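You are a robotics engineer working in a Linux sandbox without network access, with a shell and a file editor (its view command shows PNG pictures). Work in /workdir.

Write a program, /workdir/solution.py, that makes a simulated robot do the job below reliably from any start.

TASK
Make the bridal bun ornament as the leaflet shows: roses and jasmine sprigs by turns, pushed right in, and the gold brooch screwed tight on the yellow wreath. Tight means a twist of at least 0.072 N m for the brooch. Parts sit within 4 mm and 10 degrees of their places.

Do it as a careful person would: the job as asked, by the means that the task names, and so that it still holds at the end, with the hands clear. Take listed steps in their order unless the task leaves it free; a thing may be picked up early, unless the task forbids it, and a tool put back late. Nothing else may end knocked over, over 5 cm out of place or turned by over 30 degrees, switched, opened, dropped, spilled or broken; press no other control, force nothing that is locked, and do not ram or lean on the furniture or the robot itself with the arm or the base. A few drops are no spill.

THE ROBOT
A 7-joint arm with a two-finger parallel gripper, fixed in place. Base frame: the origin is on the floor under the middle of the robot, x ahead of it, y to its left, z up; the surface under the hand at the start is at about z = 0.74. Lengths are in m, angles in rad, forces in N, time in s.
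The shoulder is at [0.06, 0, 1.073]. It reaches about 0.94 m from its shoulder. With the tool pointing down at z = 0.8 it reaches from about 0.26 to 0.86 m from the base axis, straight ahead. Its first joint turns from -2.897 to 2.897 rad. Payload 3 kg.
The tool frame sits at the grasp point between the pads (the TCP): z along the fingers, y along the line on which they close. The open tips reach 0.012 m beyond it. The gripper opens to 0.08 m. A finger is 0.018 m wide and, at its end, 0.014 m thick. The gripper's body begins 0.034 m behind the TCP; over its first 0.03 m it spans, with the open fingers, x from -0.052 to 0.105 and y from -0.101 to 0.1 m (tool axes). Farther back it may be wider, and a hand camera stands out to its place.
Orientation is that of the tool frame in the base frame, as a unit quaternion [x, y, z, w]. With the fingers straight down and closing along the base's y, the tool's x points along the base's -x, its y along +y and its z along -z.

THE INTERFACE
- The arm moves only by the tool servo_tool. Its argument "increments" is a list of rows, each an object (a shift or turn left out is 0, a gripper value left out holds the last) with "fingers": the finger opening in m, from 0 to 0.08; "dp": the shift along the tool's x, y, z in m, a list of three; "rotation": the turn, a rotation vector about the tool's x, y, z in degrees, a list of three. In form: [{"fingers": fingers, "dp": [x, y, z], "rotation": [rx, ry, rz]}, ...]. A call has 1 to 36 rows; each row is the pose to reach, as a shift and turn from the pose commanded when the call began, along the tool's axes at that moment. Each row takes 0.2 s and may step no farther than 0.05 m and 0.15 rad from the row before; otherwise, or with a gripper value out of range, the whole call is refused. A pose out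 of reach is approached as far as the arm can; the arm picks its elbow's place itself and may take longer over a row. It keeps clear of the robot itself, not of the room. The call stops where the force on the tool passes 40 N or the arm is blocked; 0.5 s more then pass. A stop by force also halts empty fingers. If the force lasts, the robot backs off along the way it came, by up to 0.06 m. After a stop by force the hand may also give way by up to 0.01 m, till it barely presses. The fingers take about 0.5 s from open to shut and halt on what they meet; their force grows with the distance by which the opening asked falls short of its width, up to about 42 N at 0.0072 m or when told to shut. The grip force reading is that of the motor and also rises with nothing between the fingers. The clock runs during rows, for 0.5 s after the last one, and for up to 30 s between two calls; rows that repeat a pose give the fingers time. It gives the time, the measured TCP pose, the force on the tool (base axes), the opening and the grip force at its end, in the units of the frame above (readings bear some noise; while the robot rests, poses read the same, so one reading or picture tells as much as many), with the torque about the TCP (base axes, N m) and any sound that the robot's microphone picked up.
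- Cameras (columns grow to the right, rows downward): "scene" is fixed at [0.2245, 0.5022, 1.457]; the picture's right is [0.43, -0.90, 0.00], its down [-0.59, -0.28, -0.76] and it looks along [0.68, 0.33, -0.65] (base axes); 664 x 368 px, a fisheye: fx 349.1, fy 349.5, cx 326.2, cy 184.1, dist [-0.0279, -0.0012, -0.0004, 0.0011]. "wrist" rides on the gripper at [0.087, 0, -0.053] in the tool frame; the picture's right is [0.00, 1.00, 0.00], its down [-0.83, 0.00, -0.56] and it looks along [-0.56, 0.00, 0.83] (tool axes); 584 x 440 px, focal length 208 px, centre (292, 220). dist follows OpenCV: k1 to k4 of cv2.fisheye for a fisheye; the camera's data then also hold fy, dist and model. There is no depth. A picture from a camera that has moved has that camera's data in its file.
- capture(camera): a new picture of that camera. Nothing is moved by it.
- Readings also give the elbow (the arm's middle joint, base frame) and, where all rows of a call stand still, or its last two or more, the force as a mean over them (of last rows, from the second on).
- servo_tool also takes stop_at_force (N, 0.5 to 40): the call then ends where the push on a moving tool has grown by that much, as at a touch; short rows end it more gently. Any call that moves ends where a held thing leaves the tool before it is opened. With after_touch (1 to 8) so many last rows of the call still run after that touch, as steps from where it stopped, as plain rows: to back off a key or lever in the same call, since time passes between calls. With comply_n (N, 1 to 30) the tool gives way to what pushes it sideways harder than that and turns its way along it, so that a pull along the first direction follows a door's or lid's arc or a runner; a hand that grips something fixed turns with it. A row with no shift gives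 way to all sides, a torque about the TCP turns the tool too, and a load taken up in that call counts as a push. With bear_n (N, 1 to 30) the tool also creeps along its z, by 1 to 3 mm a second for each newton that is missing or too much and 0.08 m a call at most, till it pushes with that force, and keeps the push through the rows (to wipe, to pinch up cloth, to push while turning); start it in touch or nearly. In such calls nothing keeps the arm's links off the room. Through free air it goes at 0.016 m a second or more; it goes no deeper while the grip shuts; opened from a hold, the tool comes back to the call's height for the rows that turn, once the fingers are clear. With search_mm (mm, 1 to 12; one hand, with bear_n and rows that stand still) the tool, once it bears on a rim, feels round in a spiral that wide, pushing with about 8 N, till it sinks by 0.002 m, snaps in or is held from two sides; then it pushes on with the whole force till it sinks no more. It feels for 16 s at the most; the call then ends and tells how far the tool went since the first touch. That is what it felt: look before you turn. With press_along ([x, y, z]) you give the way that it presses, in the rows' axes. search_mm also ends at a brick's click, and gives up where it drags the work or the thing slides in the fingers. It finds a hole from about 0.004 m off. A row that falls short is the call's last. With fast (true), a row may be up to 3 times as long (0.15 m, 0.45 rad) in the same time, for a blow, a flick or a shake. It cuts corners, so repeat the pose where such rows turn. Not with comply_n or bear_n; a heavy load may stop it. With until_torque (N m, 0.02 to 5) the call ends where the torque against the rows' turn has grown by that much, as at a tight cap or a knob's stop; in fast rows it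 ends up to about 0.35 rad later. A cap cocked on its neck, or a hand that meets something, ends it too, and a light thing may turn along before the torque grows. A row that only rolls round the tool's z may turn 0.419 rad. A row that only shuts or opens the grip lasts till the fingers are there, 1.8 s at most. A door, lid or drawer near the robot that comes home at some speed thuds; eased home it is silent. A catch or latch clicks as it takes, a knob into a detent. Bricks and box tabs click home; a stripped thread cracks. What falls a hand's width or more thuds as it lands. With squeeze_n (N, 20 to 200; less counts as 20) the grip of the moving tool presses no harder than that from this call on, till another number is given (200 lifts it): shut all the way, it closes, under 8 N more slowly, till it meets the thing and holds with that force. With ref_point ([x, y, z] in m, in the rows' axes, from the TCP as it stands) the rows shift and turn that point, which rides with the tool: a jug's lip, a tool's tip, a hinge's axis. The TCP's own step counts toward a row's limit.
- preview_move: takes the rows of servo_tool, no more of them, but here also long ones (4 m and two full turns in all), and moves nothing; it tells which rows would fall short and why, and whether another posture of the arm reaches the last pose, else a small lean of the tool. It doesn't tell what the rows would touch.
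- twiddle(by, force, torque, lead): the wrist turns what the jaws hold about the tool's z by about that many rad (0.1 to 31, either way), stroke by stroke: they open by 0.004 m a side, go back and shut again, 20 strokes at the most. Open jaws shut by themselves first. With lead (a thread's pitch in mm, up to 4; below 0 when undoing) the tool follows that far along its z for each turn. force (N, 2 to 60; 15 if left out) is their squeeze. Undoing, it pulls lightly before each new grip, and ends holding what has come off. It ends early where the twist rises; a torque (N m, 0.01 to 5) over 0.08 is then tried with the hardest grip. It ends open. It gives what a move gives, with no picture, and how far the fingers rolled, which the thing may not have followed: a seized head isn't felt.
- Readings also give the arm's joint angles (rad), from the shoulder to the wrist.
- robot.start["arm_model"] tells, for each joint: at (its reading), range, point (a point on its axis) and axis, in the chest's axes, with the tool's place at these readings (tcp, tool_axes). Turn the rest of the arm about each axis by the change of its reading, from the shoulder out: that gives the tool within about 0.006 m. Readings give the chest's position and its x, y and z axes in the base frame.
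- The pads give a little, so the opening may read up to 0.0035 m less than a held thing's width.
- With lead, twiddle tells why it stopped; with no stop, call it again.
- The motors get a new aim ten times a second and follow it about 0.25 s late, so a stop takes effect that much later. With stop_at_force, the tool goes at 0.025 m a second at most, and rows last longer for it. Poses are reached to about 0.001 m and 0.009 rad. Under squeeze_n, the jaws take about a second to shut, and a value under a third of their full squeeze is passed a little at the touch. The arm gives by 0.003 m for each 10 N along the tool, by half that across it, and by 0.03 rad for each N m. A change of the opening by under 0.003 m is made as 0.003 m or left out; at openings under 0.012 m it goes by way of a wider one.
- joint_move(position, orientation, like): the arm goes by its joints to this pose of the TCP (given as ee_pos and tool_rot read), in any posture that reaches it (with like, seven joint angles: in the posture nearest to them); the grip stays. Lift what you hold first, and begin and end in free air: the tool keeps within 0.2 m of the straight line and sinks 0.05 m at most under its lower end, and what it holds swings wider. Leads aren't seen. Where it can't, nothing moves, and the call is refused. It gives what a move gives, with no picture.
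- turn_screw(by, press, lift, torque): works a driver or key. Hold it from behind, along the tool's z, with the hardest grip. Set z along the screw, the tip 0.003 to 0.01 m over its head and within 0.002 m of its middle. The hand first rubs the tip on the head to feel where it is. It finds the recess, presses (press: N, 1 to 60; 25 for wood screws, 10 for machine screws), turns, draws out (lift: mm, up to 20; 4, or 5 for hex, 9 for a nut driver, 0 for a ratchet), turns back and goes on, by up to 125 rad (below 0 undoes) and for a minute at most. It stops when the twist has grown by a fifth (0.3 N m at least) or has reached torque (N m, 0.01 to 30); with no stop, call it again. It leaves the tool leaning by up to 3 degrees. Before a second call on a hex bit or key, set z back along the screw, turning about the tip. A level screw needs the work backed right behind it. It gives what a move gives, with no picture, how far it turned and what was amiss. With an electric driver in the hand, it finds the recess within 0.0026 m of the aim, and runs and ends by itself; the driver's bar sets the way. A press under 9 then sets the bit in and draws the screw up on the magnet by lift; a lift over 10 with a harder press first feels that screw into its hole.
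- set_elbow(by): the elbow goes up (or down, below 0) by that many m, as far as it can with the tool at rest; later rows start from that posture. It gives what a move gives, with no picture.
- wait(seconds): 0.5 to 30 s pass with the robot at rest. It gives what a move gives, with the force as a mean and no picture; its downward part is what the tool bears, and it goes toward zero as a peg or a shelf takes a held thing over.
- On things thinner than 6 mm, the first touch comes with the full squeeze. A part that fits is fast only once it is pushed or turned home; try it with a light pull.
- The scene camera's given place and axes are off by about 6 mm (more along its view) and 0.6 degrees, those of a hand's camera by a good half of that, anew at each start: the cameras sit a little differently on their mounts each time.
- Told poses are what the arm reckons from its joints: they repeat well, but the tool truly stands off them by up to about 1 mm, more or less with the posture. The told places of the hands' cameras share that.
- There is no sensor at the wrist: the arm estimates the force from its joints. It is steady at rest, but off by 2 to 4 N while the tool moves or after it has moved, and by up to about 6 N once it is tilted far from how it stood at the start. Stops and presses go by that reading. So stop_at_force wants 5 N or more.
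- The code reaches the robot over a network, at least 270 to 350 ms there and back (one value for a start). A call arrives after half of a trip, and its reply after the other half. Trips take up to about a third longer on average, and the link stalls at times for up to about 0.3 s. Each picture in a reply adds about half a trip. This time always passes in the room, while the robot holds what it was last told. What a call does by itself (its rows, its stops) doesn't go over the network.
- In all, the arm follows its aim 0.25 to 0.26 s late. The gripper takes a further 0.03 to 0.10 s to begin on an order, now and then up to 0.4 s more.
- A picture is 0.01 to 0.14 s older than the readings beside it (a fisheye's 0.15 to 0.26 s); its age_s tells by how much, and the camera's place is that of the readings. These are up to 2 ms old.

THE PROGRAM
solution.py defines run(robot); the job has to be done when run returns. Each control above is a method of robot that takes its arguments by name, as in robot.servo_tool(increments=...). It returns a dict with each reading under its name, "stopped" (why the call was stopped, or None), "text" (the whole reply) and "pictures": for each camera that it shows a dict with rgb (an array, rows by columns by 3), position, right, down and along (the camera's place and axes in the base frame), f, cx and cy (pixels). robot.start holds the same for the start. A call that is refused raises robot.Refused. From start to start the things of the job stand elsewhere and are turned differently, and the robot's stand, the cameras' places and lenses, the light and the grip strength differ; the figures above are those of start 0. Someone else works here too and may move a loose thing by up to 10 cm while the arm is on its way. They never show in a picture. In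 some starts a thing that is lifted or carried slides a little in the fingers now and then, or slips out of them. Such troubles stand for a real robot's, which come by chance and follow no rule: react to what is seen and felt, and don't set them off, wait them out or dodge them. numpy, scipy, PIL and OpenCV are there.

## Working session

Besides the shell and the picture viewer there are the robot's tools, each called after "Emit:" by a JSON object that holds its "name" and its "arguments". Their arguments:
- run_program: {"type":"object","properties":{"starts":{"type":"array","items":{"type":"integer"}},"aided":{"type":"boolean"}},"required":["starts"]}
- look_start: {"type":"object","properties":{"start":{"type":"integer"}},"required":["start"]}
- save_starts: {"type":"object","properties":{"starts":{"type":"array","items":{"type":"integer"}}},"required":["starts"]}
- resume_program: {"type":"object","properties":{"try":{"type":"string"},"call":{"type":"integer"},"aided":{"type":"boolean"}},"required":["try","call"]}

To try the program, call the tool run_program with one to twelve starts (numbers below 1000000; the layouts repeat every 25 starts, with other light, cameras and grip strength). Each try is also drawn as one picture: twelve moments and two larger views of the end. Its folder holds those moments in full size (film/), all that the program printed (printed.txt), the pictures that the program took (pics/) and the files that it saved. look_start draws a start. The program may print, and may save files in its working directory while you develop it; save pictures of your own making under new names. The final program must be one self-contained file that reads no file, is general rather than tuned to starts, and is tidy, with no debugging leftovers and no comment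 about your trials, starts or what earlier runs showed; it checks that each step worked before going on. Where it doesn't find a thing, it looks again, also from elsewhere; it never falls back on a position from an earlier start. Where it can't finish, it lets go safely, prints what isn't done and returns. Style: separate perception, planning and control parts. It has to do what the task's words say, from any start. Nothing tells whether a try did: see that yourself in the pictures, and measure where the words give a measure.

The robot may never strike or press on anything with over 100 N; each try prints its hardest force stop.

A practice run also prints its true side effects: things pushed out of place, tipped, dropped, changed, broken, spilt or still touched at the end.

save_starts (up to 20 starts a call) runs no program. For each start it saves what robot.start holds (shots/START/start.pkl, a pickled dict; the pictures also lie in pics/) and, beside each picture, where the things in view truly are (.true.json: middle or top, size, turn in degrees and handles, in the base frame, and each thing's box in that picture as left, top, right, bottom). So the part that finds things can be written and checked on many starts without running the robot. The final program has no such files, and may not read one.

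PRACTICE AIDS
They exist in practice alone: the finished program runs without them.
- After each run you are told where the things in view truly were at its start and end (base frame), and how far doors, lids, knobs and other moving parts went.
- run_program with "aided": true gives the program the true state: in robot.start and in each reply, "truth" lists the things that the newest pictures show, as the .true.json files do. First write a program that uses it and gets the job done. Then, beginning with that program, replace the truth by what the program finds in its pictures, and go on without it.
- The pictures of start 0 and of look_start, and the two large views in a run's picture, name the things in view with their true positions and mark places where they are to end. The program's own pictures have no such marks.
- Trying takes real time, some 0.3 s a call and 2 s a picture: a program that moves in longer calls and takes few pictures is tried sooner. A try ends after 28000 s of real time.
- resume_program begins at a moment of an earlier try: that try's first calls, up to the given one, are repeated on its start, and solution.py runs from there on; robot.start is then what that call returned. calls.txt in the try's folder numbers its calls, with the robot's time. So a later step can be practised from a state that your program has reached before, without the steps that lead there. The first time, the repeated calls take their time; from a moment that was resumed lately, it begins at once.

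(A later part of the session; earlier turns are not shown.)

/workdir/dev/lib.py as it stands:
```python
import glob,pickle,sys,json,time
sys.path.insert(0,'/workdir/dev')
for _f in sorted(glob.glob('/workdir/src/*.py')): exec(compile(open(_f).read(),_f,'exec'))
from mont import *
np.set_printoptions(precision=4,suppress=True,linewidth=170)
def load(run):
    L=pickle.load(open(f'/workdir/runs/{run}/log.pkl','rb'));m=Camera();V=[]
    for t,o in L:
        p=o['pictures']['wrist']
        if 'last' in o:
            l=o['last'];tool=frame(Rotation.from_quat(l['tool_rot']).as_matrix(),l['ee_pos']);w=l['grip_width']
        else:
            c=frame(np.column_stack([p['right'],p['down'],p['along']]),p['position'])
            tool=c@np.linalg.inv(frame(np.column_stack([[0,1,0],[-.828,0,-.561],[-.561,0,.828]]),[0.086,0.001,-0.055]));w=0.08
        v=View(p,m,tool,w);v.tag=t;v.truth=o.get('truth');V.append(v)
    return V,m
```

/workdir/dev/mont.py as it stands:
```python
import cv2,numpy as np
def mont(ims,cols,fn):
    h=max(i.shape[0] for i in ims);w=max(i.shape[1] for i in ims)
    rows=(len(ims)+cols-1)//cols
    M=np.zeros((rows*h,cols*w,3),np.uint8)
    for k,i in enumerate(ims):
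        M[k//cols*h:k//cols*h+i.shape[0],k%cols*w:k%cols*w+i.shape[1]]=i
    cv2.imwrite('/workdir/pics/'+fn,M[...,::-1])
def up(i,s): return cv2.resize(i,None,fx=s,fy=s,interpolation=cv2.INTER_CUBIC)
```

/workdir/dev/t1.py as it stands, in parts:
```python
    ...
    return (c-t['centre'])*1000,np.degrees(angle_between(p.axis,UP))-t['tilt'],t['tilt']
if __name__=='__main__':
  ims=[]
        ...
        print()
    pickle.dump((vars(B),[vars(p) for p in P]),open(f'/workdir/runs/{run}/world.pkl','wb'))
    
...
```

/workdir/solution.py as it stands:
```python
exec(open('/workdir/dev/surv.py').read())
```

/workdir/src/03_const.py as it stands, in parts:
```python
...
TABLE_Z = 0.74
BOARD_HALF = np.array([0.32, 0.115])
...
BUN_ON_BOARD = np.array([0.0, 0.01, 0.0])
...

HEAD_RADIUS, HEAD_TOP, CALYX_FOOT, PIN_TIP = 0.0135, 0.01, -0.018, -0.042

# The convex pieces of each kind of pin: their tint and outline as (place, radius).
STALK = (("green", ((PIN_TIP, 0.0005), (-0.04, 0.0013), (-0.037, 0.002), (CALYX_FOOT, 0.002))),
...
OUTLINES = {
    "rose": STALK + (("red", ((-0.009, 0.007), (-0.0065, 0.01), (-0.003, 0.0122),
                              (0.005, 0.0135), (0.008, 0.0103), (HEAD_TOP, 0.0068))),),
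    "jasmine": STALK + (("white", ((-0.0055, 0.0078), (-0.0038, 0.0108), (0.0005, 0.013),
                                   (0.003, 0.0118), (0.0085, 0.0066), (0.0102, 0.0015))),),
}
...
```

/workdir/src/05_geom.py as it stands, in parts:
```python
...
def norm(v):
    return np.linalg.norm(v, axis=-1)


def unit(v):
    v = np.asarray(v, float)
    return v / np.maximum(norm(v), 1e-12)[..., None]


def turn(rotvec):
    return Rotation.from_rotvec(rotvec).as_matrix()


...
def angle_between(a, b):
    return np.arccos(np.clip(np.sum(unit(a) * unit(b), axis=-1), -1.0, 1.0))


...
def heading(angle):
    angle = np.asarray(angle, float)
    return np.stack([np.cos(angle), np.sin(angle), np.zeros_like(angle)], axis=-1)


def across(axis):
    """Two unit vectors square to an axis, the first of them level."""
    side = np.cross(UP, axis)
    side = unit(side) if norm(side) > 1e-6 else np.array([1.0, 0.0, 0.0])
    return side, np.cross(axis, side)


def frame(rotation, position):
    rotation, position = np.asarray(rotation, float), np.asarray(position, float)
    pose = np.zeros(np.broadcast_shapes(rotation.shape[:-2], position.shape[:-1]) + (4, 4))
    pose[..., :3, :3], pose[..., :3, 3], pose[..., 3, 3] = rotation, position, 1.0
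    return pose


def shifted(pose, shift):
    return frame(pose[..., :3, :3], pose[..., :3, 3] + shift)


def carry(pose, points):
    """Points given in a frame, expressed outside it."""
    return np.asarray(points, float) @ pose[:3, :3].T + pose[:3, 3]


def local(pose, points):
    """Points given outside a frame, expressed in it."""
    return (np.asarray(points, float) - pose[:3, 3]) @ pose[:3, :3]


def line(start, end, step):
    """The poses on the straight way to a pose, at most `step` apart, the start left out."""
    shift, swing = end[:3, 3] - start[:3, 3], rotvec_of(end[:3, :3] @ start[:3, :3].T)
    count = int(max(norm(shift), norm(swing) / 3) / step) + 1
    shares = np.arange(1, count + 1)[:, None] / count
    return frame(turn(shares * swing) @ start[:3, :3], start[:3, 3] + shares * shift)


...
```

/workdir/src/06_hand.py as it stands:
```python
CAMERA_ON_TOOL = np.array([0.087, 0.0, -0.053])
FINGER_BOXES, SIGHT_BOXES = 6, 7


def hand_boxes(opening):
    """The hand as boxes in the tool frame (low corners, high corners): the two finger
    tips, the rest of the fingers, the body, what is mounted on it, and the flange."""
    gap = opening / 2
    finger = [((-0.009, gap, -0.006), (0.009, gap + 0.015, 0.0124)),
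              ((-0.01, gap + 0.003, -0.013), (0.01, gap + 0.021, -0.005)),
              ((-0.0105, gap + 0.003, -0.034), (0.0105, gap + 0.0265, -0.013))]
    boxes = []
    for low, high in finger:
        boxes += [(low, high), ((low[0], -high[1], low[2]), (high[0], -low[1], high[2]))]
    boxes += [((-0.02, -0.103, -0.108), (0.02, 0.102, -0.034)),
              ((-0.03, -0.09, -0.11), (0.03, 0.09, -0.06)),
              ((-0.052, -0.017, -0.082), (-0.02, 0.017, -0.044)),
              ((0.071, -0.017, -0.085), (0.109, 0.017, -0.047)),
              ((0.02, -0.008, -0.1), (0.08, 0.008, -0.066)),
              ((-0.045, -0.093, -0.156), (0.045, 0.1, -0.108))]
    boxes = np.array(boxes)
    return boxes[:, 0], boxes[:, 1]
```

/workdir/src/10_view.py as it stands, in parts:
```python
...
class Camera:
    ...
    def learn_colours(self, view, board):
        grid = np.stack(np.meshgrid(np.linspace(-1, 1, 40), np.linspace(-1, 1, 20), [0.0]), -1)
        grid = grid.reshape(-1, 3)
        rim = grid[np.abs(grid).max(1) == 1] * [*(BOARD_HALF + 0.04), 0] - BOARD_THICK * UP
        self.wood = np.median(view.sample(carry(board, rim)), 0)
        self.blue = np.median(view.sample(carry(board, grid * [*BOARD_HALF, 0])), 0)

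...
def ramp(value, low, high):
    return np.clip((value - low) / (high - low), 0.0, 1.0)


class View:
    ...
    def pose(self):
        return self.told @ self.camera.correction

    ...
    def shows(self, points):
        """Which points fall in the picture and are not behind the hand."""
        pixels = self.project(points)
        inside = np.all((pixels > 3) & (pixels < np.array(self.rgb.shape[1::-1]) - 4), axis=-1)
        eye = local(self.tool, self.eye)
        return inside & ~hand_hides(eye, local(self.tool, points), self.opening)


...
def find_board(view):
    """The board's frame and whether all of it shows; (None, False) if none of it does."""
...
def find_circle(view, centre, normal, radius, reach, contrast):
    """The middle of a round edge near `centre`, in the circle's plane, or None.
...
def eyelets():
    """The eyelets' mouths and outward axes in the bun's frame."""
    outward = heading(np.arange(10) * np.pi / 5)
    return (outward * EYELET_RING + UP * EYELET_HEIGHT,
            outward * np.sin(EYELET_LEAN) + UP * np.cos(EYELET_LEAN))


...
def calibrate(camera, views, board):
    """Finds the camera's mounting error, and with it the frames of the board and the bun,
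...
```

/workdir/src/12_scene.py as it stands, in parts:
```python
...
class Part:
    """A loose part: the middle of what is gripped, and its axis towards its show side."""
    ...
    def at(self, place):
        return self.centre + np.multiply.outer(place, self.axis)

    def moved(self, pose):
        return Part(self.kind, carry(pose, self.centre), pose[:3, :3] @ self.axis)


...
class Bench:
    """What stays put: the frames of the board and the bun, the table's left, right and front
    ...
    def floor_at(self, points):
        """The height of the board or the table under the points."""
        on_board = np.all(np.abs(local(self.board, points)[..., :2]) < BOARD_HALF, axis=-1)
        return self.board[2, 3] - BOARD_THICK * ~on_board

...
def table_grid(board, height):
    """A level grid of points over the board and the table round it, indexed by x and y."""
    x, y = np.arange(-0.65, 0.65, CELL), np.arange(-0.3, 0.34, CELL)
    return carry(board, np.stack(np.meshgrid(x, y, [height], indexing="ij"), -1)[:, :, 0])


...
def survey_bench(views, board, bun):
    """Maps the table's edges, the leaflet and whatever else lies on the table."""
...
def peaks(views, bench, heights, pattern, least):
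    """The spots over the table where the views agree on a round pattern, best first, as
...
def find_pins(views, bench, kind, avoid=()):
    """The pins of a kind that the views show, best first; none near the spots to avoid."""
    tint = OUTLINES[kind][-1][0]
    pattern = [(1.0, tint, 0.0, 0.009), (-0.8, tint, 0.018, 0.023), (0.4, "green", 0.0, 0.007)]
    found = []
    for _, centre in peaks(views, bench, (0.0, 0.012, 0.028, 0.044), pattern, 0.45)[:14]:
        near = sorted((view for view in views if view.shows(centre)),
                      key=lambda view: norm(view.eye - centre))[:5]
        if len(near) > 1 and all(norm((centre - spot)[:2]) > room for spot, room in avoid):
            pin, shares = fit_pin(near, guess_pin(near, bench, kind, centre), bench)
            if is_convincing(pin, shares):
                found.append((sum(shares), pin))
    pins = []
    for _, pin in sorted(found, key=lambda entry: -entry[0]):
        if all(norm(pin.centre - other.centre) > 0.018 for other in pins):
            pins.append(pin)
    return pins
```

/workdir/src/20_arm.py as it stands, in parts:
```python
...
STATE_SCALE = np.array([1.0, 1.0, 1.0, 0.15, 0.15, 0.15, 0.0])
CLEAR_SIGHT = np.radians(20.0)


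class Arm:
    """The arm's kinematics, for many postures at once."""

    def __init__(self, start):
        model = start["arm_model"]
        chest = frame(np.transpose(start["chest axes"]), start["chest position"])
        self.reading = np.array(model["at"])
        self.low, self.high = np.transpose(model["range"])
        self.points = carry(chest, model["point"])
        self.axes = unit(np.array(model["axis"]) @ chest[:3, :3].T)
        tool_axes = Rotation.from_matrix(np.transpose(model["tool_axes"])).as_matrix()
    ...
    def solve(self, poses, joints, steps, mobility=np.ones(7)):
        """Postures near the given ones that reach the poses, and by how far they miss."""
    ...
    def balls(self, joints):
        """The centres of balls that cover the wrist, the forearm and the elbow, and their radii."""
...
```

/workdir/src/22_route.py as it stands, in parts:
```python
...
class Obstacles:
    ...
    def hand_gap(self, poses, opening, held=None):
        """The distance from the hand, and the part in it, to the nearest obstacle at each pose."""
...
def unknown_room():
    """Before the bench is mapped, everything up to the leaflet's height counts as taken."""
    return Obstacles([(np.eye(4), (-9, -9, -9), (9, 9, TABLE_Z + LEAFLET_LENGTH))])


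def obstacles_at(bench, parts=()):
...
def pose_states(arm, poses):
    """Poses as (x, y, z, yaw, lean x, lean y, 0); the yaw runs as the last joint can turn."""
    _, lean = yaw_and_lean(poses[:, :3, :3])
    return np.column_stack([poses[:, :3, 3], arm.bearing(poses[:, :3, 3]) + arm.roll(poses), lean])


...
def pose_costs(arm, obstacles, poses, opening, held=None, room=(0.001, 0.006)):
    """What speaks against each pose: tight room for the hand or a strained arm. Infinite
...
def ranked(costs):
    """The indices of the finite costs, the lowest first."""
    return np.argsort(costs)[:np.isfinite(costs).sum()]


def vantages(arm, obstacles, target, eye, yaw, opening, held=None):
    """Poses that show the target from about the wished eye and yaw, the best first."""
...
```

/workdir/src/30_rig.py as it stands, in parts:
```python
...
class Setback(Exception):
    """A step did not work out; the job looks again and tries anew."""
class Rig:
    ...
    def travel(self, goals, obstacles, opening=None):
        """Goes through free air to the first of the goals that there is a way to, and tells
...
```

View /workdir/pics/m1.png

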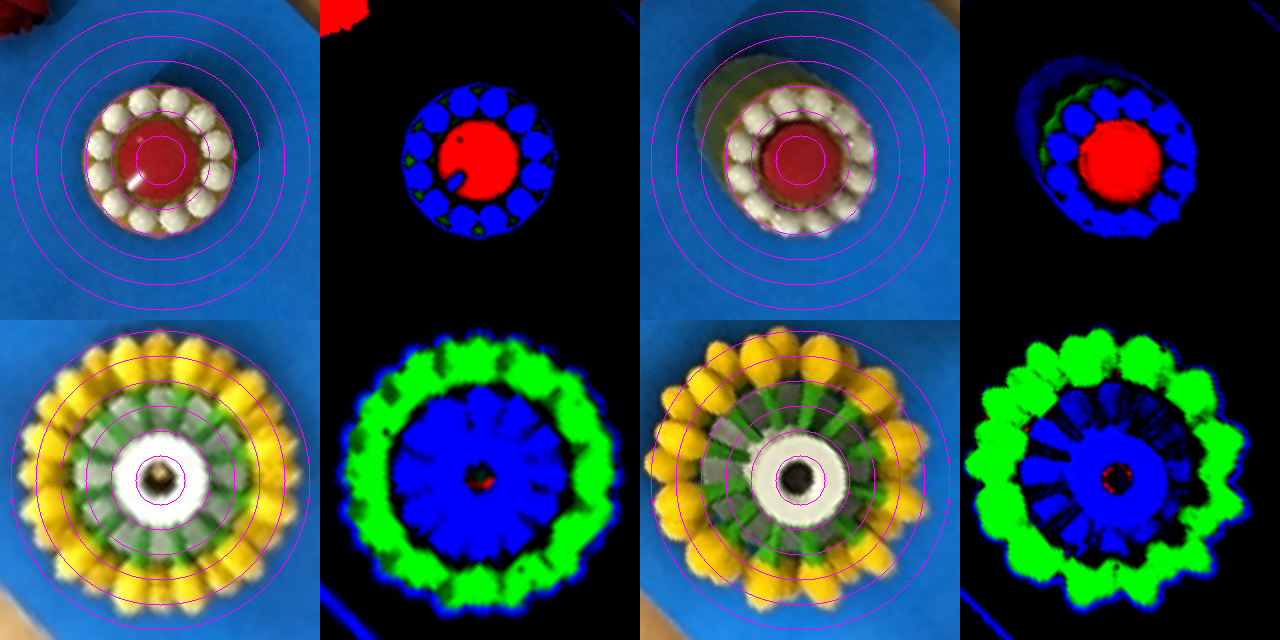

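```bash
cd /workdir && cat >> src/12_scene.py <<'E'


def triangulate(eyes, points):
    """The point nearest to the rays from the eyes through the points, and each ray's miss."""
    ways = unit(np.array(points) - eyes)
    squash = np.eye(3) - ways[:, :, None] * ways[:, None]
    weights = (0.1 / norm(np.array(points) - eyes)[:, None, None]) ** 2
    middle = np.mean(points, 0)
    pulls = (weights * squash @ (np.array(points) - middle)[..., None]).sum(0)[:, 0]
    point = middle + np.linalg.solve((weights * squash).sum(0) + 1e-4 * np.eye(3), pulls)
    return point, norm(np.cross(ways, point - eyes))


def fit_disc(views, part):
    """The wreath or the brooch placed by the round edges on its top; None unless two views agree."""
    for reach in (0.007, 0.002):
        sights = [(view, find_circle(view, part.centre, part.axis, radius, reach, contrast))
                  for view in views for radius, contrast in TOP_EDGES[part.kind]]
        sights = [(view, seen) for view, seen in sights if seen is not None]
        if len({view for view, _ in sights}) < 2:
            return None
        centre, misses = triangulate([view.eye for view, _ in sights], [seen for _, seen in sights])
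        part = replace(part, centre=centre)
    return part if np.median(misses) < 0.001 else None


def nearest_views(views, point):
    return sorted((view for view in views if view.shows(point)),
                  key=lambda view: norm(view.eye - point))[:6]


def find_disc(views, bench, kind):
    """The wreath or the brooch where the views show it, else None."""
    for _, centre in peaks(views, bench, (0.004, 0.014, 0.026), FACES[kind], 1.0)[:3]:
        disc = fit_disc(nearest_views(views, centre), Part(kind, centre, UP))
        if disc is not None:
            return disc
    return None


def find_parts(views, bench):
    """All the loose parts that the views show, apart from those on the bun."""
    discs = [find_disc(views, bench, kind) for kind in FACES]
    parts = [disc for disc in discs if disc is not None]
    avoid = [(bench.bun[:3, 3], 0.07)] + [(disc.centre, 0.025) for disc in parts]
    return parts + [pin for kind in OUTLINES for pin in find_pins(views, bench, kind, avoid)]
E
cat >> src/03_const.py <<'E'

# The wreath's and the brooch's face as rings of colour: (weight, tint, inner and outer radius),
# and the round edges on their tops: (radius, colour weights that make the inside the brighter).
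FACES = {"wreath": ((1.5, "yellow", 0.018, 0.026), (-1.5, "yellow", 0.0, 0.012),
                    (0.5, "white", 0.004, 0.009)),
         "brooch": ((0.8, "red", 0.0, 0.006), (0.9, "white", 0.009, 0.014))}
TOP_EDGES = {"wreath": ((0.009, (0.3, 0.3, 0.3)), (0.0033, (-0.3, -0.3, -0.3))),
             "brooch": ((0.008, (0.5, -1.0, 0.0)),)}
E
python - <<'E'
p='/workdir/src/12_scene.py';s=open(p).read()
s=s.replace('''        near = sorted((view for view in views if view.shows(centre)),
                      key=lambda view: norm(view.eye - centre))[:5]
''','''        near = nearest_views(views, centre)
''')
open(p,'w').write(s)
E
cat > src/40_job.py <<'E'


class Scout:
    """Takes the camera round, and keeps what is known of the bench and the parts."""

    def __init__(self, rig):
        self.rig, self.bench = rig, None
        self.loose, self.fitted = [], {}

    def obstacles(self, without=None):
        parts = [*self.loose, *self.fitted.values()]
        return obstacles_at(self.bench, [part for part in parts if part is not without])

    def look(self, target, eye, yaw, obstacles=None):
        """A view of the target from about that eye and yaw."""
        rig, obstacles = self.rig, obstacles or self.obstacles()
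        poses = vantages(rig.arm, obstacles, target, eye, yaw, rig.opening, rig.held)
        rig.travel(poses[:, None], obstacles)
        return rig.view()

    def tour(self, stops, obstacles=None):
        """Views from stops given in the board's frame as (target, eye, yaw in degrees)."""
        board = self.bench.board
        facing = np.arctan2(board[1, 0], board[0, 0])
        return [self.look(carry(board, target), carry(board, eye), facing + np.radians(yaw), obstacles)
                for target, eye, yaw in stops]

    def seek_board(self):
        """Follows what shows of the board, or else looks round, till one view holds all of it."""
        rig = self.rig
        view = rig.view(rig.robot.start)
        ahead = rig.arm.bearing(rig.pose[:3, 3])
        for swing in (0.0, 0.7, -0.7, 1.4, -1.4):
            for _ in range(3):
                board, whole = find_board(view)
                if whole:
                    return board, view
                if board is None or norm(board[:2, 3]) > 0.95:
                    break
                view = self.overlook(board[:3, 3])
            view = self.overlook(0.6 * heading(ahead + swing) + TABLE_Z * UP)
        raise Setback("the board is not to be seen")

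    def overlook(self, spot):
        bearing = self.rig.arm.bearing(spot)
        return self.look(spot, spot + 0.38 * UP - 0.15 * heading(bearing), bearing, unknown_room())

    def map_bench(self):
        """Finds the board, calibrates the camera on it and maps all that lies round it."""
        board, overview = self.seek_board()
        self.rig.camera.learn_colours(overview, board)
        self.bench = survey_bench([overview], board, board @ frame(np.eye(3), BUN_ON_BOARD))
        obstacles = self.obstacles()
        views = [overview, *self.tour(FRONT_STOPS + BUN_STOPS + BACK_STOPS, obstacles)]
        frames = calibrate(self.rig.camera, views, board)
        if frames is None:
            raise Setback("the views of the board do not agree")
        self.bench = survey_bench(views, *frames)
        self.loose = find_parts(views, self.bench)
E
python - <<'E'
p='/workdir/src/20_arm.py';s=open(p).read()
s=s.replace('''

class Arm:''','''
# Where the camera stops to survey the bench, in the board's frame: (target, eye, yaw in degrees).
FRONT_STOPS = [((x, -0.03, 0), (0.9 * x, -0.14, 0.25), 90) for x in (0.28, -0.28)]
BUN_STOPS = [((0, 0, 0.03), eye, yaw) for eye, yaw in (
    ((-0.07, -0.03, 0.22), 20), ((0, -0.1, 0.22), 90), ((0.07, -0.02, 0.22), 175),
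    ((0.02, 0.03, 0.24), 265))]
BACK_STOPS = [((x, 0.01, 0), (x, 0.04, 0.27), 255) for x in (-0.24, 0.26)]


class Arm:''',1)
open(p,'w').write(s)
E
cat > dev/rt.py <<'E'
# runtime dev helpers: loads src, logs views and calls
exec(open('/workdir/dev/lib.py').read())
LOG=[];TRUTH={}
_view=Rig.view
def _v(self,reply=None):
    reply=reply or self.robot.capture(camera='wrist')
    v=_view(self,reply)
    o={'pictures':{'wrist':reply['pictures']['wrist']},'truth':reply.get('truth'),'last':{k:x for k,x in self.reply.items() if k not in('truth','pictures')}}
    v.n=len(LOG);v.truth=reply.get('truth');LOG.append((sys._getframe(1).f_code.co_name,o))
    return v
Rig.view=_v
def save(scout):
    pickle.dump(LOG,open('log.pkl','wb'))
    pickle.dump((vars(scout.bench),[vars(p) for p in scout.loose],vars(scout.rig.camera),{k:v for k,v in scout.rig.robot.start.items() if k!='pictures'}),open('world.pkl','wb'))
OFF={'rose':-0.016,'jasmine':-0.016,'wreath':-0.0057,'brooch':-0.008}
def match(p,truth):
    c=p.at(OFF[p.kind]);t=min([t for t in truth if p.kind in t['name']],key=lambda t:norm(c-t['centre']))
    return (c-t['centre'])*1000,np.degrees(angle_between(p.axis,UP))-t['tilt'],t['tilt']
E
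cat > dev/s2.py <<'E'
exec(open('/workdir/dev/rt.py').read())
def run(robot):
    rig=Rig(robot);s=Scout(rig)
    try: s.map_bench()
    finally: save(s)
    tr={(t['name'],tuple(t['centre'])):t for _,o in LOG for t in o['truth'] if 'centre' in t}.values()
    print(len(s.loose),'t',rig.reply['clock'],' '.join('%s%d[%.1f %.0f]'%(p.kind[0],match(p,tr)[2],norm(match(p,tr)[0]),match(p,tr)[1]) for p in s.loose))
E
echo "exec(open('/workdir/dev/s2.py').read())" > solution.py
```

```text
(no output)
```

Emit:
{"name": "run_program", "arguments": {"starts": [0], "aided": true}}

```text
start 0: the program ran to its end; ended at 32 s after 18 calls; force stops 0; side effects: none; picture: runs/009_start0/film.png
truly, at the start (base frame, m): rose pin middle [0.274, 0.438, 0.766], turned -33.0 degrees; jasmine sprig middle [0.467, 0.449, 0.78], turned -5.0 degrees; rose pin middle [0.142, 0.662, 0.765], turned -47.0 degrees; jasmine sprig middle [0.334, 0.783, 0.749], turned 102.0 degrees; rose pin middle [0.098, 0.724, 0.757], turned -12.0 degrees; jasmine sprig middle [0.28, 0.787, 0.765], turned -144.0 degrees; rose pin middle [0.527, 0.3, 0.765], turned -171.0 degrees; jasmine sprig middle [0.398, 0.413, 0.778], turned -86.0 degrees; rose pin middle [0.23, 0.828, 0.765], turned 6.0 degrees; jasmine sprig middle [0.471, 0.32, 0.765], turned -56.0 degrees; crown wreath middle [0.177, 0.739, 0.768], turned -45.0 degrees; brooch middle [0.563, 0.354, 0.771], turned 135.0 degrees; bun pad middle [0.379, 0.552, 0.793], turned -45.0 degrees; bun board middle [0.372, 0.544, 0.759], turned -45.0 degrees
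truly, at the end (base frame, m): rose pin middle [0.274, 0.438, 0.766], turned -33.0 degrees; jasmine sprig middle [0.467, 0.449, 0.78], turned -5.0 degrees; rose pin middle [0.142, 0.662, 0.765], turned -47.0 degrees; jasmine sprig middle [0.334, 0.783, 0.749], turned 102.0 degrees; rose pin middle [0.098, 0.724, 0.757], turned -12.0 degrees; jasmine sprig middle [0.28, 0.787, 0.765], turned -144.0 degrees; rose pin middle [0.527, 0.3, 0.765], turned -171.0 degrees; jasmine sprig middle [0.398, 0.413, 0.778], turned -86.0 degrees; rose pin middle [0.23, 0.828, 0.765], turned 6.0 degrees; jasmine sprig middle [0.471, 0.32, 0.765], turned -56.0 degrees; crown wreath middle [0.177, 0.739, 0.768], turned -45.0 degrees; brooch middle [0.563, 0.354, 0.771], turned 135.0 degrees; bun pad middle [0.379, 0.552, 0.793], turned -45.0 degrees; bun board middle [0.372, 0.544, 0.759], turned -45.0 degrees; bun ornament leaflet middle [0.559, 0.745, 0.873], turned -44.0 degrees
12 t 31.7 w0[1.1 0] b0[1.2 0] r90[1.0 -0] r180[1.6 -0] r90[1.8 -0] r59[1.4 -1] r90[1.7 -1] j180[1.2 -1] j90[1.6 -1] j90[2.4 0] j72[2.0 -1] j0[1.2 4]
```

```bash
cd /workdir && cat > src/24_grasp.py <<'E'


@dataclass
class Grip:
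    """A way to hold a part: the part in the tool's frame, how wide the fingers open for it,
    how wide it is between them, and what speaks against holding it so."""
    held: Part
    opening: float
    width: float
    cost: float


@dataclass
class Placing:
    """Where a held part is let go: the part there, the tool's pose, the shift from there to
    where the last straight move begins, and the seat on the bun if it is one."""
    part: Part
    pose: np.ndarray
    back: np.ndarray
    cost: float
    seat: object = None

    def way(self):
        return np.array([shifted(self.pose, share * self.back) for share in (1.0, 0.5, 0.0)])


@dataclass
class Pick:
    """A part, how it is to be gripped and the tool's pose for that."""
    part: Part
    grip: Grip
    pose: np.ndarray
    cost: float

    def way(self):
        return np.array([shifted(self.pose, share * HOVER * UP) for share in (1.0, 0.5, 0.0)])


def holding_poses(held, part, rolls):
    """The tool's poses that put the held part where `part` is, one for each roll about its
    axis; at no roll the fingers close along a level line."""
    side = unit(np.cross(held.axis, np.cross([0.0, 1.0, 0.0], held.axis)))
    inner = np.column_stack([side, np.cross(held.axis, side), held.axis])
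    outer = np.column_stack([*across(part.axis), part.axis])
    rotations = outer @ turn(np.outer(rolls, UP)) @ inner.T
    return frame(rotations, part.centre - rotations @ held.centre)


def aligned(pose, held, part):
    """The pose nearest to the given one that puts the held part where `part` is."""
    axis = pose[:3, :3] @ held.axis
    rotation = turn(unit(np.cross(axis, part.axis)) * angle_between(axis, part.axis)) @ pose[:3, :3]
    return frame(rotation, part.centre - rotation @ held.centre)


def pin_grips(kind, slant):
    """The grips of a pin by its head with the stem `slant` off the fingers, towards the camera."""
    axis = -np.array([np.sin(slant), 0.0, np.cos(slant)])
    return [Grip(Part(kind, np.array([0.0, 0.0, depth]), axis), opening, 2 * HEAD_RADIUS,
                 shallow + narrow)
            for depth, shallow in ((0.004, 0.0), (0.0065, 0.25), (0.009, 1.5))
            for opening, narrow in ((0.037, 0.0), (0.0315, 0.5))]


def picks_of(arm, obstacles, part, grips, rolls=ROLLS):
    """The picks of a part with these grips that there is room and reach for, the best first."""
    picks = []
    for grip in grips:
        poses = holding_poses(grip.held, part, rolls)
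        poses = poses[(poses[:, 2, 2] < -0.5) & (np.abs(poses[:, 2, 1]) < 0.45)]
        if len(poses):
            costs = pose_costs(arm, obstacles, poses, grip.opening, room=(0.0005, 0.004))
            costs += grip.cost + 4 * np.abs(poses[:, 2, 1])
            picks += [Pick(part, grip, poses[k], costs[k]) for k in ranked(costs)[:3]]
    clear = [pick for pick in picks if obstacles.hand_gap(
        line(pick.way()[0], pick.pose, 0.008), pick.grip.opening).min() > 0.0005]
    return sorted(clear, key=lambda pick: pick.cost)


def seated_pin(bench, seat):
    """The pin that belongs in an eyelet, pushed right in: roses and jasmine go by turns."""
    mouths, axes = eyelets()
    pin = Part(PIN_KINDS[seat % 2], mouths[seat] + SEATED_HEIGHT * axes[seat], axes[seat])
    return pin.moved(bench.bun)


def seatings(arm, obstacles, bench, held, seats):
    """The ways to set a held pin into one of the eyelets, the best first. Where the fingers
    don't fit between its neighbours, it is let go before it is home."""
    placings = []
    for seat, (short, cost) in product(seats, ((0.003, 0.0), (0.008, 0.5), (0.012, 1.2))):
        home = seated_pin(bench, seat)
        part, back = replace(home, centre=home.at(short)), (0.04 - short) * home.axis
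        poses = holding_poses(held, part, ROLLS)
        poses = poses[poses[:, 2, 2] < -0.45]
        if len(poses):
            costs = pose_costs(arm, obstacles, shifted(poses, -0.002 * home.axis), LET_GO_OPENING)
            costs += cost + 1 + poses[:, 2, 2]
            costs[obstacles.hand_gap(shifted(poses, back), LET_GO_OPENING) < 0.003] = np.inf
            placings += [Placing(part, poses[k], back, costs[k], seat) for k in ranked(costs)[:2]]
    return sorted(placings, key=lambda placing: placing.cost)


def resting_places(arm, obstacles, bench, kind):
    """Pins lying in clear spots where they are easy to take up for the bun, as (cost, pin)."""
    spots = table_grid(bench.board, 0.0)[::10, ::10].reshape(-1, 3)
    spots = spots[np.all(np.abs(local(bench.board, spots)[:, :2]) < BOARD_HALF - 0.022, axis=1)]
    room = np.min(cdist(spots, obstacles.balls[:, :3]) - obstacles.balls[:, 3], axis=1)
    spots, room = spots[room > 0.028] + HEAD_RADIUS * UP, room[room > 0.028]
    grip, places = pin_grips(kind, np.radians(40))[2], []
    for axis in heading(np.radians(np.arange(0, 360, 20))):
        pose, = (pose for pose in holding_poses(grip.held, Part(kind, 0 * UP, axis), [0, np.pi])
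                 if pose[2, 2] < 0)
        costs = pose_costs(arm, obstacles, shifted(pose, spots), 0.05, room=(0.0005, 0.004))
        costs += ramp(-room, -0.05, -0.028)
        tips = spots + PIN_TIP * axis
        costs[(obstacles.gap(tips) < 0.012) | (bench.floor_at(tips) < bench.board[2, 3])] = np.inf
        places += [(costs[k], Part(kind, spots[k], axis)) for k in ranked(costs)[:2]]
    return places


def layings(arm, obstacles, held, places):
    """The ways to lay a held pin down in one of the resting places, the best first."""
    placings = []
    for (cost, pin), (dip, doubt) in product(places, LAYING_DIPS):
        part = Part(pin.kind, pin.centre + 0.002 * UP, np.cos(dip) * pin.axis + np.sin(dip) * UP)
        placings += [Placing(part, pose, HOVER * UP, cost + doubt)
                     for pose in holding_poses(held, part, [0, np.pi]) if pose[2, 2] < -0.5]
    if not placings:
        return []
    costs = pose_costs(arm, obstacles, np.array([placing.pose for placing in placings]), 0.04)
    costs += [placing.cost for placing in placings]
    return [replace(placings[k], cost=costs[k]) for k in ranked(costs)]


def plan_pin(arm, obstacles, bench, pin, seats):
    """The picks of a pin, costed with the best that can follow each: setting it into an
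    eyelet, or else laying it down for a better grip."""
    plans, places = [], None
    for slant in SLANTS:
        picks = picks_of(arm, obstacles, pin, pin_grips(pin.kind, slant))[:2]
        best = min((plan.cost for plan in plans), default=np.inf)
        if not picks or picks[0].cost > best + 1:
            continue
        held, follow = picks[0].grip.held, []
        if -0.2 < slant < 1.25:
            follow = [placing.cost for placing in seatings(arm, obstacles, bench, held, seats)]
        if not follow and picks[0].cost + REGRIP_COST < best + 1:
            places = places or resting_places(arm, obstacles, bench, pin.kind)
            follow = [REGRIP_COST + placing.cost for placing in layings(arm, obstacles, held, places)]
        if follow:
            plans += [replace(pick, cost=pick.cost + follow[0]) for pick in picks]
    return sorted(plans, key=lambda pick: pick.cost)


def pressings(arm, obstacles, pin):
    """The ways to set the shut fingertips on a seated pin's head, the best first."""
    placings = []
    for slant in np.radians([0, -10, 10]):
        tips = Part(pin.kind, np.array([0.0, 0.0, FINGERTIP]), -turn([0, slant, 0]) @ UP)
        poses = holding_poses(replace(tips, centre=tips.at(-HEAD_TOP)), pin, ROLLS)
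        costs = pose_costs(arm, obstacles, poses, 0.0) + 8 * abs(slant)
        costs[obstacles.hand_gap(shifted(poses, 0.028 * pin.axis), 0.0) < 0.003] = np.inf
        placings += [Placing(pin, poses[k], 0.028 * pin.axis, costs[k]) for k in ranked(costs)]
    return placings


def nearest_first(arm, pose, options):
    """Picks or placings in the order of their cost, with the turn of the wrist added."""
    def effort(option):
        yaws = pose_states(arm, np.array([pose, option.pose]))[:, 3]
        return option.cost + 0.15 * abs(yaws[1] - yaws[0])
    return sorted(options, key=effort)
E
python - <<'E'
p='/workdir/src/20_arm.py';s=open(p).read()
s=s.replace('''CLEAR_SIGHT = np.radians(20.0)
''','''CLEAR_SIGHT = np.radians(20.0)
HOVER, LET_GO_OPENING, REGRIP_COST = 0.045, 0.032, 3.0
ROLLS = np.radians(np.arange(0, 360, 10))
SLANTS = np.radians([20, 30, 35, 40, 45, 50, 55, 60, 10, 0, *range(70, 151, 10), *range(-10, -151, -10)])
LAYING_DIPS = tuple(zip(np.radians([15, 0, -10, -20, -42]), (0.0, 0.1, 0.3, 1.5, 4.0)))
''',1)
open(p,'w').write(s)
p='/workdir/src/03_const.py';s=open(p).read()
s=s.replace('''-0.018, -0.042
''','''-0.018, -0.042
PIN_KINDS, SEATED_HEIGHT = ("rose", "jasmine"), 0.018
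''',1)
open(p,'w').write(s)
p='/workdir/src/06_hand.py';s=open(p).read()
s=s.replace("FINGER_BOXES, SIGHT_BOXES = 6, 7","FINGERTIP = 0.0124\nFINGER_BOXES, SIGHT_BOXES = 6, 7").replace("gap + 0.015, 0.0124)","gap + 0.015, FINGERTIP)")
open(p,'w').write(s)
E
cat > dev/t3.py <<'E'
exec(open('/workdir/dev/lib.py').read())
def world(run):
    w=pickle.load(open(f'/workdir/runs/{run}/world.pkl','rb'))
    B=Bench(**w[0]);P=[Part(**p) for p in w[1]]
    st=w[3] if len(w)>2 else pickle.load(open(f'/workdir/shots/{run.split("start")[1]}/start.pkl','rb'))
    if len(w)==2: P+=[Part('wreath',carry(B.board,[-.275,0,.0215]),UP),Part('brooch',carry(B.board,[.27,0,.0275]),UP)]
    return B,P,Arm(st)
def slant(h): return np.degrees(np.arctan2(-h.axis[0],-h.axis[2]))
if __name__=='__main__':
  for run in sys.argv[1:]:
    B,P,arm=world(run);t0=time.time()
    s=f'{run} leaf y {local(B.board,B.leaflet[:3,3])[1]:.3f} '
    for p in P:
        if p.kind in PIN_KINDS:
            fit=[seated_pin(B,k) for k in range(0,10,2)] if p.kind=='jasmine' else []
            ob=obstacles_at(B,[q for q in P if q is not p and (p.kind=='rose' or q.kind!='rose')]+fit)
            pl=plan_pin(arm,ob,B,p,range(PIN_KINDS.index(p.kind),10,2))
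            s+='%s%.0f:'%(p.kind[0],np.degrees(angle_between(p.axis,UP)))+(f'a{slant(pl[0].grip.held):.0f},c{pl[0].cost:.1f} ' if pl else 'NONE%s '%np.round(local(B.board,p.centre)[:2],3))
    print(s,'%.0fs'%(time.time()-t0));s='   last seat '
    for k in range(10):
        ob=obstacles_at(B,[seated_pin(B,j) for j in range(10) if j!=k and (k%2 or j%2==0)])
        r=[seatings(arm,ob,B,pin_grips('rose',np.radians(a))[2].held,[k]) for a in(20,40,55)]+[sorted(pressings(arm,ob,seated_pin(B,k)),key=lambda p:p.cost)]
        s+=f'{k}:'+'/'.join('%.1f'%x[0].cost if x else '-' for x in r)+' '
    print(s)
E
python dev/t3.py 008_start{0,1,2,3,4,5,6,7}
```

```text
008_start0 leaf y 0.179 r179:a150,c10.3 r90:a90,c3.7 r90:a70,c3.0 r57:a30,c0.6 r89:NONE[-0.288  0.09 ] j180:a150,c11.4 j93:NONE[-0.252  0.109] j91:a90,c3.8 j72:a90,c7.1 j7:a-10,c0.3  8s
   last seat 0:0.1/0.6/-/0.3 1:0.6/1.1/2.8/0.2 2:0.0/0.1/0.9/0.1 3:0.4/0.6/1.3/0.7 4:0.0/0.2/0.6/0.1 5:0.3/1.4/-/0.2 6:0.1/0.1/0.5/0.4 7:0.7/0.7/1.1/1.3 8:0.0/0.0/0.6/0.5 9:0.6/0.6/1.1/1.0 
008_start1 leaf y 0.205 r71:a70,c5.4 r180:a130,c9.6 r179:a-150,c9.0 r93:a70,c3.4 r53:a50,c0.2 j90:NONE[ 0.137 -0.023] j87:NONE[-0.233  0.059] j89:NONE[ 0.199 -0.066] j161:NONE[-0.035  0.182] j91:a-90,c4.0  8s
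   last seat 0:0.1/0.6/-/0.3 1:0.6/1.1/2.1/0.2 2:0.0/0.1/0.9/0.1 3:0.3/0.6/1.3/0.0 4:0.0/0.2/0.6/0.1 5:0.3/1.1/3.9/0.2 6:0.1/0.1/0.3/0.4 7:0.7/0.7/1.2/1.7 8:0.2/0.1/0.6/0.8 9:0.6/0.6/1.1/0.8 
008_start2 leaf y 0.187 r92:NONE[-0.058  0.112] r93:NONE[-0.126  0.054] r89:a60,c0.8 r73:a60,c1.6 r54:a55,c1.0 j87:a55,c5.1 j86:a-80,c6.0 j87:a90,c4.0 j170:NONE[ 0.119 -0.13 ] j92:a60,c3.3  15s
   last seat 0:0.1/0.7/-/0.3 1:0.5/1.1/2.1/0.2 2:0.0/0.1/0.6/1.5 3:2.8/1.0/1.3/2.8 4:0.0/0.1/1.0/1.5 5:0.6/1.4/-/0.2 6:0.1/0.1/2.6/0.3 7:0.9/0.9/1.4/0.9 8:0.1/0.1/0.6/0.5 9:0.5/0.6/1.2/0.6 
008_start3 leaf y 0.200 r91:a70,c4.9 r90:NONE[-0.162  0.137] r91:a70,c4.3 r93:a60,c1.2 r53:a45,c0.3 j89:a55,c2.6 j88:a60,c2.0 j57:a40,c0.9 j91:NONE[-0.117  0.061] j6:a0,c0.4  16s
   last seat 0:0.1/0.9/-/0.3 1:0.5/1.1/2.8/0.2 2:0.0/0.1/1.1/2.0 3:4.6/1.7/1.3/- 4:0.0/0.1/1.1/2.0 5:0.5/1.1/3.4/0.2 6:0.1/0.1/2.8/0.3 7:0.6/0.9/1.7/0.7 8:0.0/0.0/0.6/0.3 9:0.5/0.6/1.2/0.6 
008_start4 leaf y 0.174 r91:a60,c1.6 r75:a30,c2.7 r90:a70,c2.5 r93:a70,c2.7 r140:a110,c5.7 j88:a90,c4.0 j91:a100,c4.1 j86:a-90,c3.8 j163:a-150,c8.2 j58:a40,c0.7  14s
   last seat 0:0.1/0.6/-/0.3 1:0.5/1.0/2.0/0.2 2:0.0/0.0/0.6/1.4 3:1.8/0.6/1.3/1.9 4:0.0/0.1/0.8/0.9 5:0.5/1.8/-/0.2 6:0.1/0.1/2.0/0.4 7:1.1/1.0/1.4/1.2 8:0.1/0.1/0.5/0.7 9:0.5/0.6/1.3/0.4 
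008_start5 leaf y 0.202 r91:a-90,c3.8 r72:NONE[-0.111  0.179] r139:a130,c4.6 r139:a-130,c4.9 r140:a-140,c4.6 j88:NONE[0.194 0.017] j87:a50,c1.1 j178:a-150,c10.1 j62:NONE[-0.049  0.148] j70:a35,c4.0  8s
   last seat 0:0.1/0.6/-/0.3 1:0.6/1.1/2.2/0.2 2:0.0/0.1/0.9/0.1 3:0.4/0.6/1.3/0.8 4:0.0/0.1/0.6/0.1 5:0.3/1.4/-/0.2 6:0.1/0.1/0.5/0.4 7:0.7/0.7/1.1/1.3 8:0.0/0.0/0.6/0.5 9:0.6/0.6/1.1/0.9 
008_start6 leaf y 0.186 r90:a60,c2.1 r139:NONE[-0.04  -0.142] r90:a60,c2.1 r53:a55,c1.0 r90:a60,c0.8 j89:a-130,c6.4 j91:NONE[-0.183  0.092] j88:NONE[-0.213  0.023] j89:a50,c1.6  11s
   last seat 0:0.1/0.6/-/0.3 1:0.5/1.0/2.0/0.2 2:0.0/0.0/0.6/1.4 3:1.8/0.6/1.3/1.9 4:0.0/0.1/0.8/0.9 5:0.5/1.8/-/0.2 6:0.1/0.1/2.0/0.4 7:1.1/1.0/1.4/1.2 8:0.1/0.1/0.5/0.7 9:0.5/0.6/1.3/0.4 
008_start7 leaf y 0.199 r137:NONE[ 0.013 -0.127] r122:NONE[-0.02  -0.127] r73:NONE[ 0.155 -0.127] r178:a-150,c6.7 r70:a45,c0.9 j86:a-80,c3.7 j92:NONE[ 0.16  -0.084] j83:a50,c6.1 j8:a10,c0.2  14s
   last seat 0:0.1/0.6/-/0.3 1:0.6/1.1/2.1/0.2 2:0.0/0.1/0.9/0.1 3:0.3/0.6/1.3/0.1 4:0.0/0.2/0.6/0.1 5:0.3/1.2/-/0.2 6:0.1/0.1/0.3/0.4 7:0.7/0.7/1.2/1.7 8:0.2/0.1/0.6/0.8 9:0.6/0.6/1.1/0.8 
```

```bash
cd /workdir && cat > dev/plot.py <<'E'
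def plot(B,P,mark=(),s=1000,title=''):
    im=np.full((int(.44*s),int(.9*s),3),(215,185,140),np.uint8)
    px=lambda p:tuple(int(v) for v in (local(B.board,p)[:2]*[1,-1]+[.45,.23])*s)
    cv2.rectangle(im,px(carry(B.board,[-.32,-.115,0])),px(carry(B.board,[.32,.115,0])),(60,130,220),-1)
    cv2.circle(im,px(B.bun[:3,3]),int(.068*s),(30,30,30),-1)
    for h in carry(B.board,HOLDERS): cv2.circle(im,px(h),int(.009*s),(140,90,40),-1)
    cv2.line(im,px(carry(B.leaflet,[-.21,0,0])),px(carry(B.leaflet,[.21,0,0])),(0,0,0),2)
    for c in B.clutter: cv2.circle(im,px(c),int(.02*s),(120,120,120),1)
    cv2.line(im,px(carry(B.board,[-.6,B.edges[2],0])),px(carry(B.board,[.6,B.edges[2],0])),(0,0,0),1)
    for p in P:
        col={'rose':(200,0,0),'jasmine':(255,255,255),'wreath':(240,220,0),'brooch':(200,160,0)}[p.kind]
        cv2.circle(im,px(p.centre),int({'wreath':.028,'brooch':.016}.get(p.kind,.0135)*s),col,-1)
        if p.kind in PIN_KINDS: cv2.line(im,px(p.at(-.006)),px(p.at(PIN_TIP)),(0,110,0),3)
        if any(p is m for m in mark): cv2.circle(im,px(p.centre),int(.02*s),(255,0,255),2)
    cv2.putText(im,title,(5,20),0,.6,(0,0,0),1)
    return im
E
cat > /tmp/v.py <<'E'
__name__='x';exec(open('/workdir/dev/t3.py').read());exec(open('/workdir/dev/plot.py').read())
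N={0:[(-.288,.09),(-.252,.109)],1:[(.137,-.023),(-.233,.059),(.199,-.066),(-.035,.182)],2:[(-.058,.112),(-.126,.054),(.119,-.13)],3:[(-.162,.137),(-.117,.061)],5:[(-.111,.179),(.194,.017),(-.049,.148)],6:[(-.04,-.142),(-.183,.092),(-.213,.023)],7:[(.013,-.127),(-.02,-.127),(.155,-.127),(.16,-.084)],4:[]}
ims=[]
for i in range(8):
    B,P,arm=world(f'008_start{i}')
    ims.append(plot(B,P,[p for p in P if any(norm(local(B.board,p.centre)[:2]-n)<.004 for n in N[i])],title=str(i)))
mont(ims,2,'m1.png')
E
python /tmp/v.py
```

```text
(no output)
```

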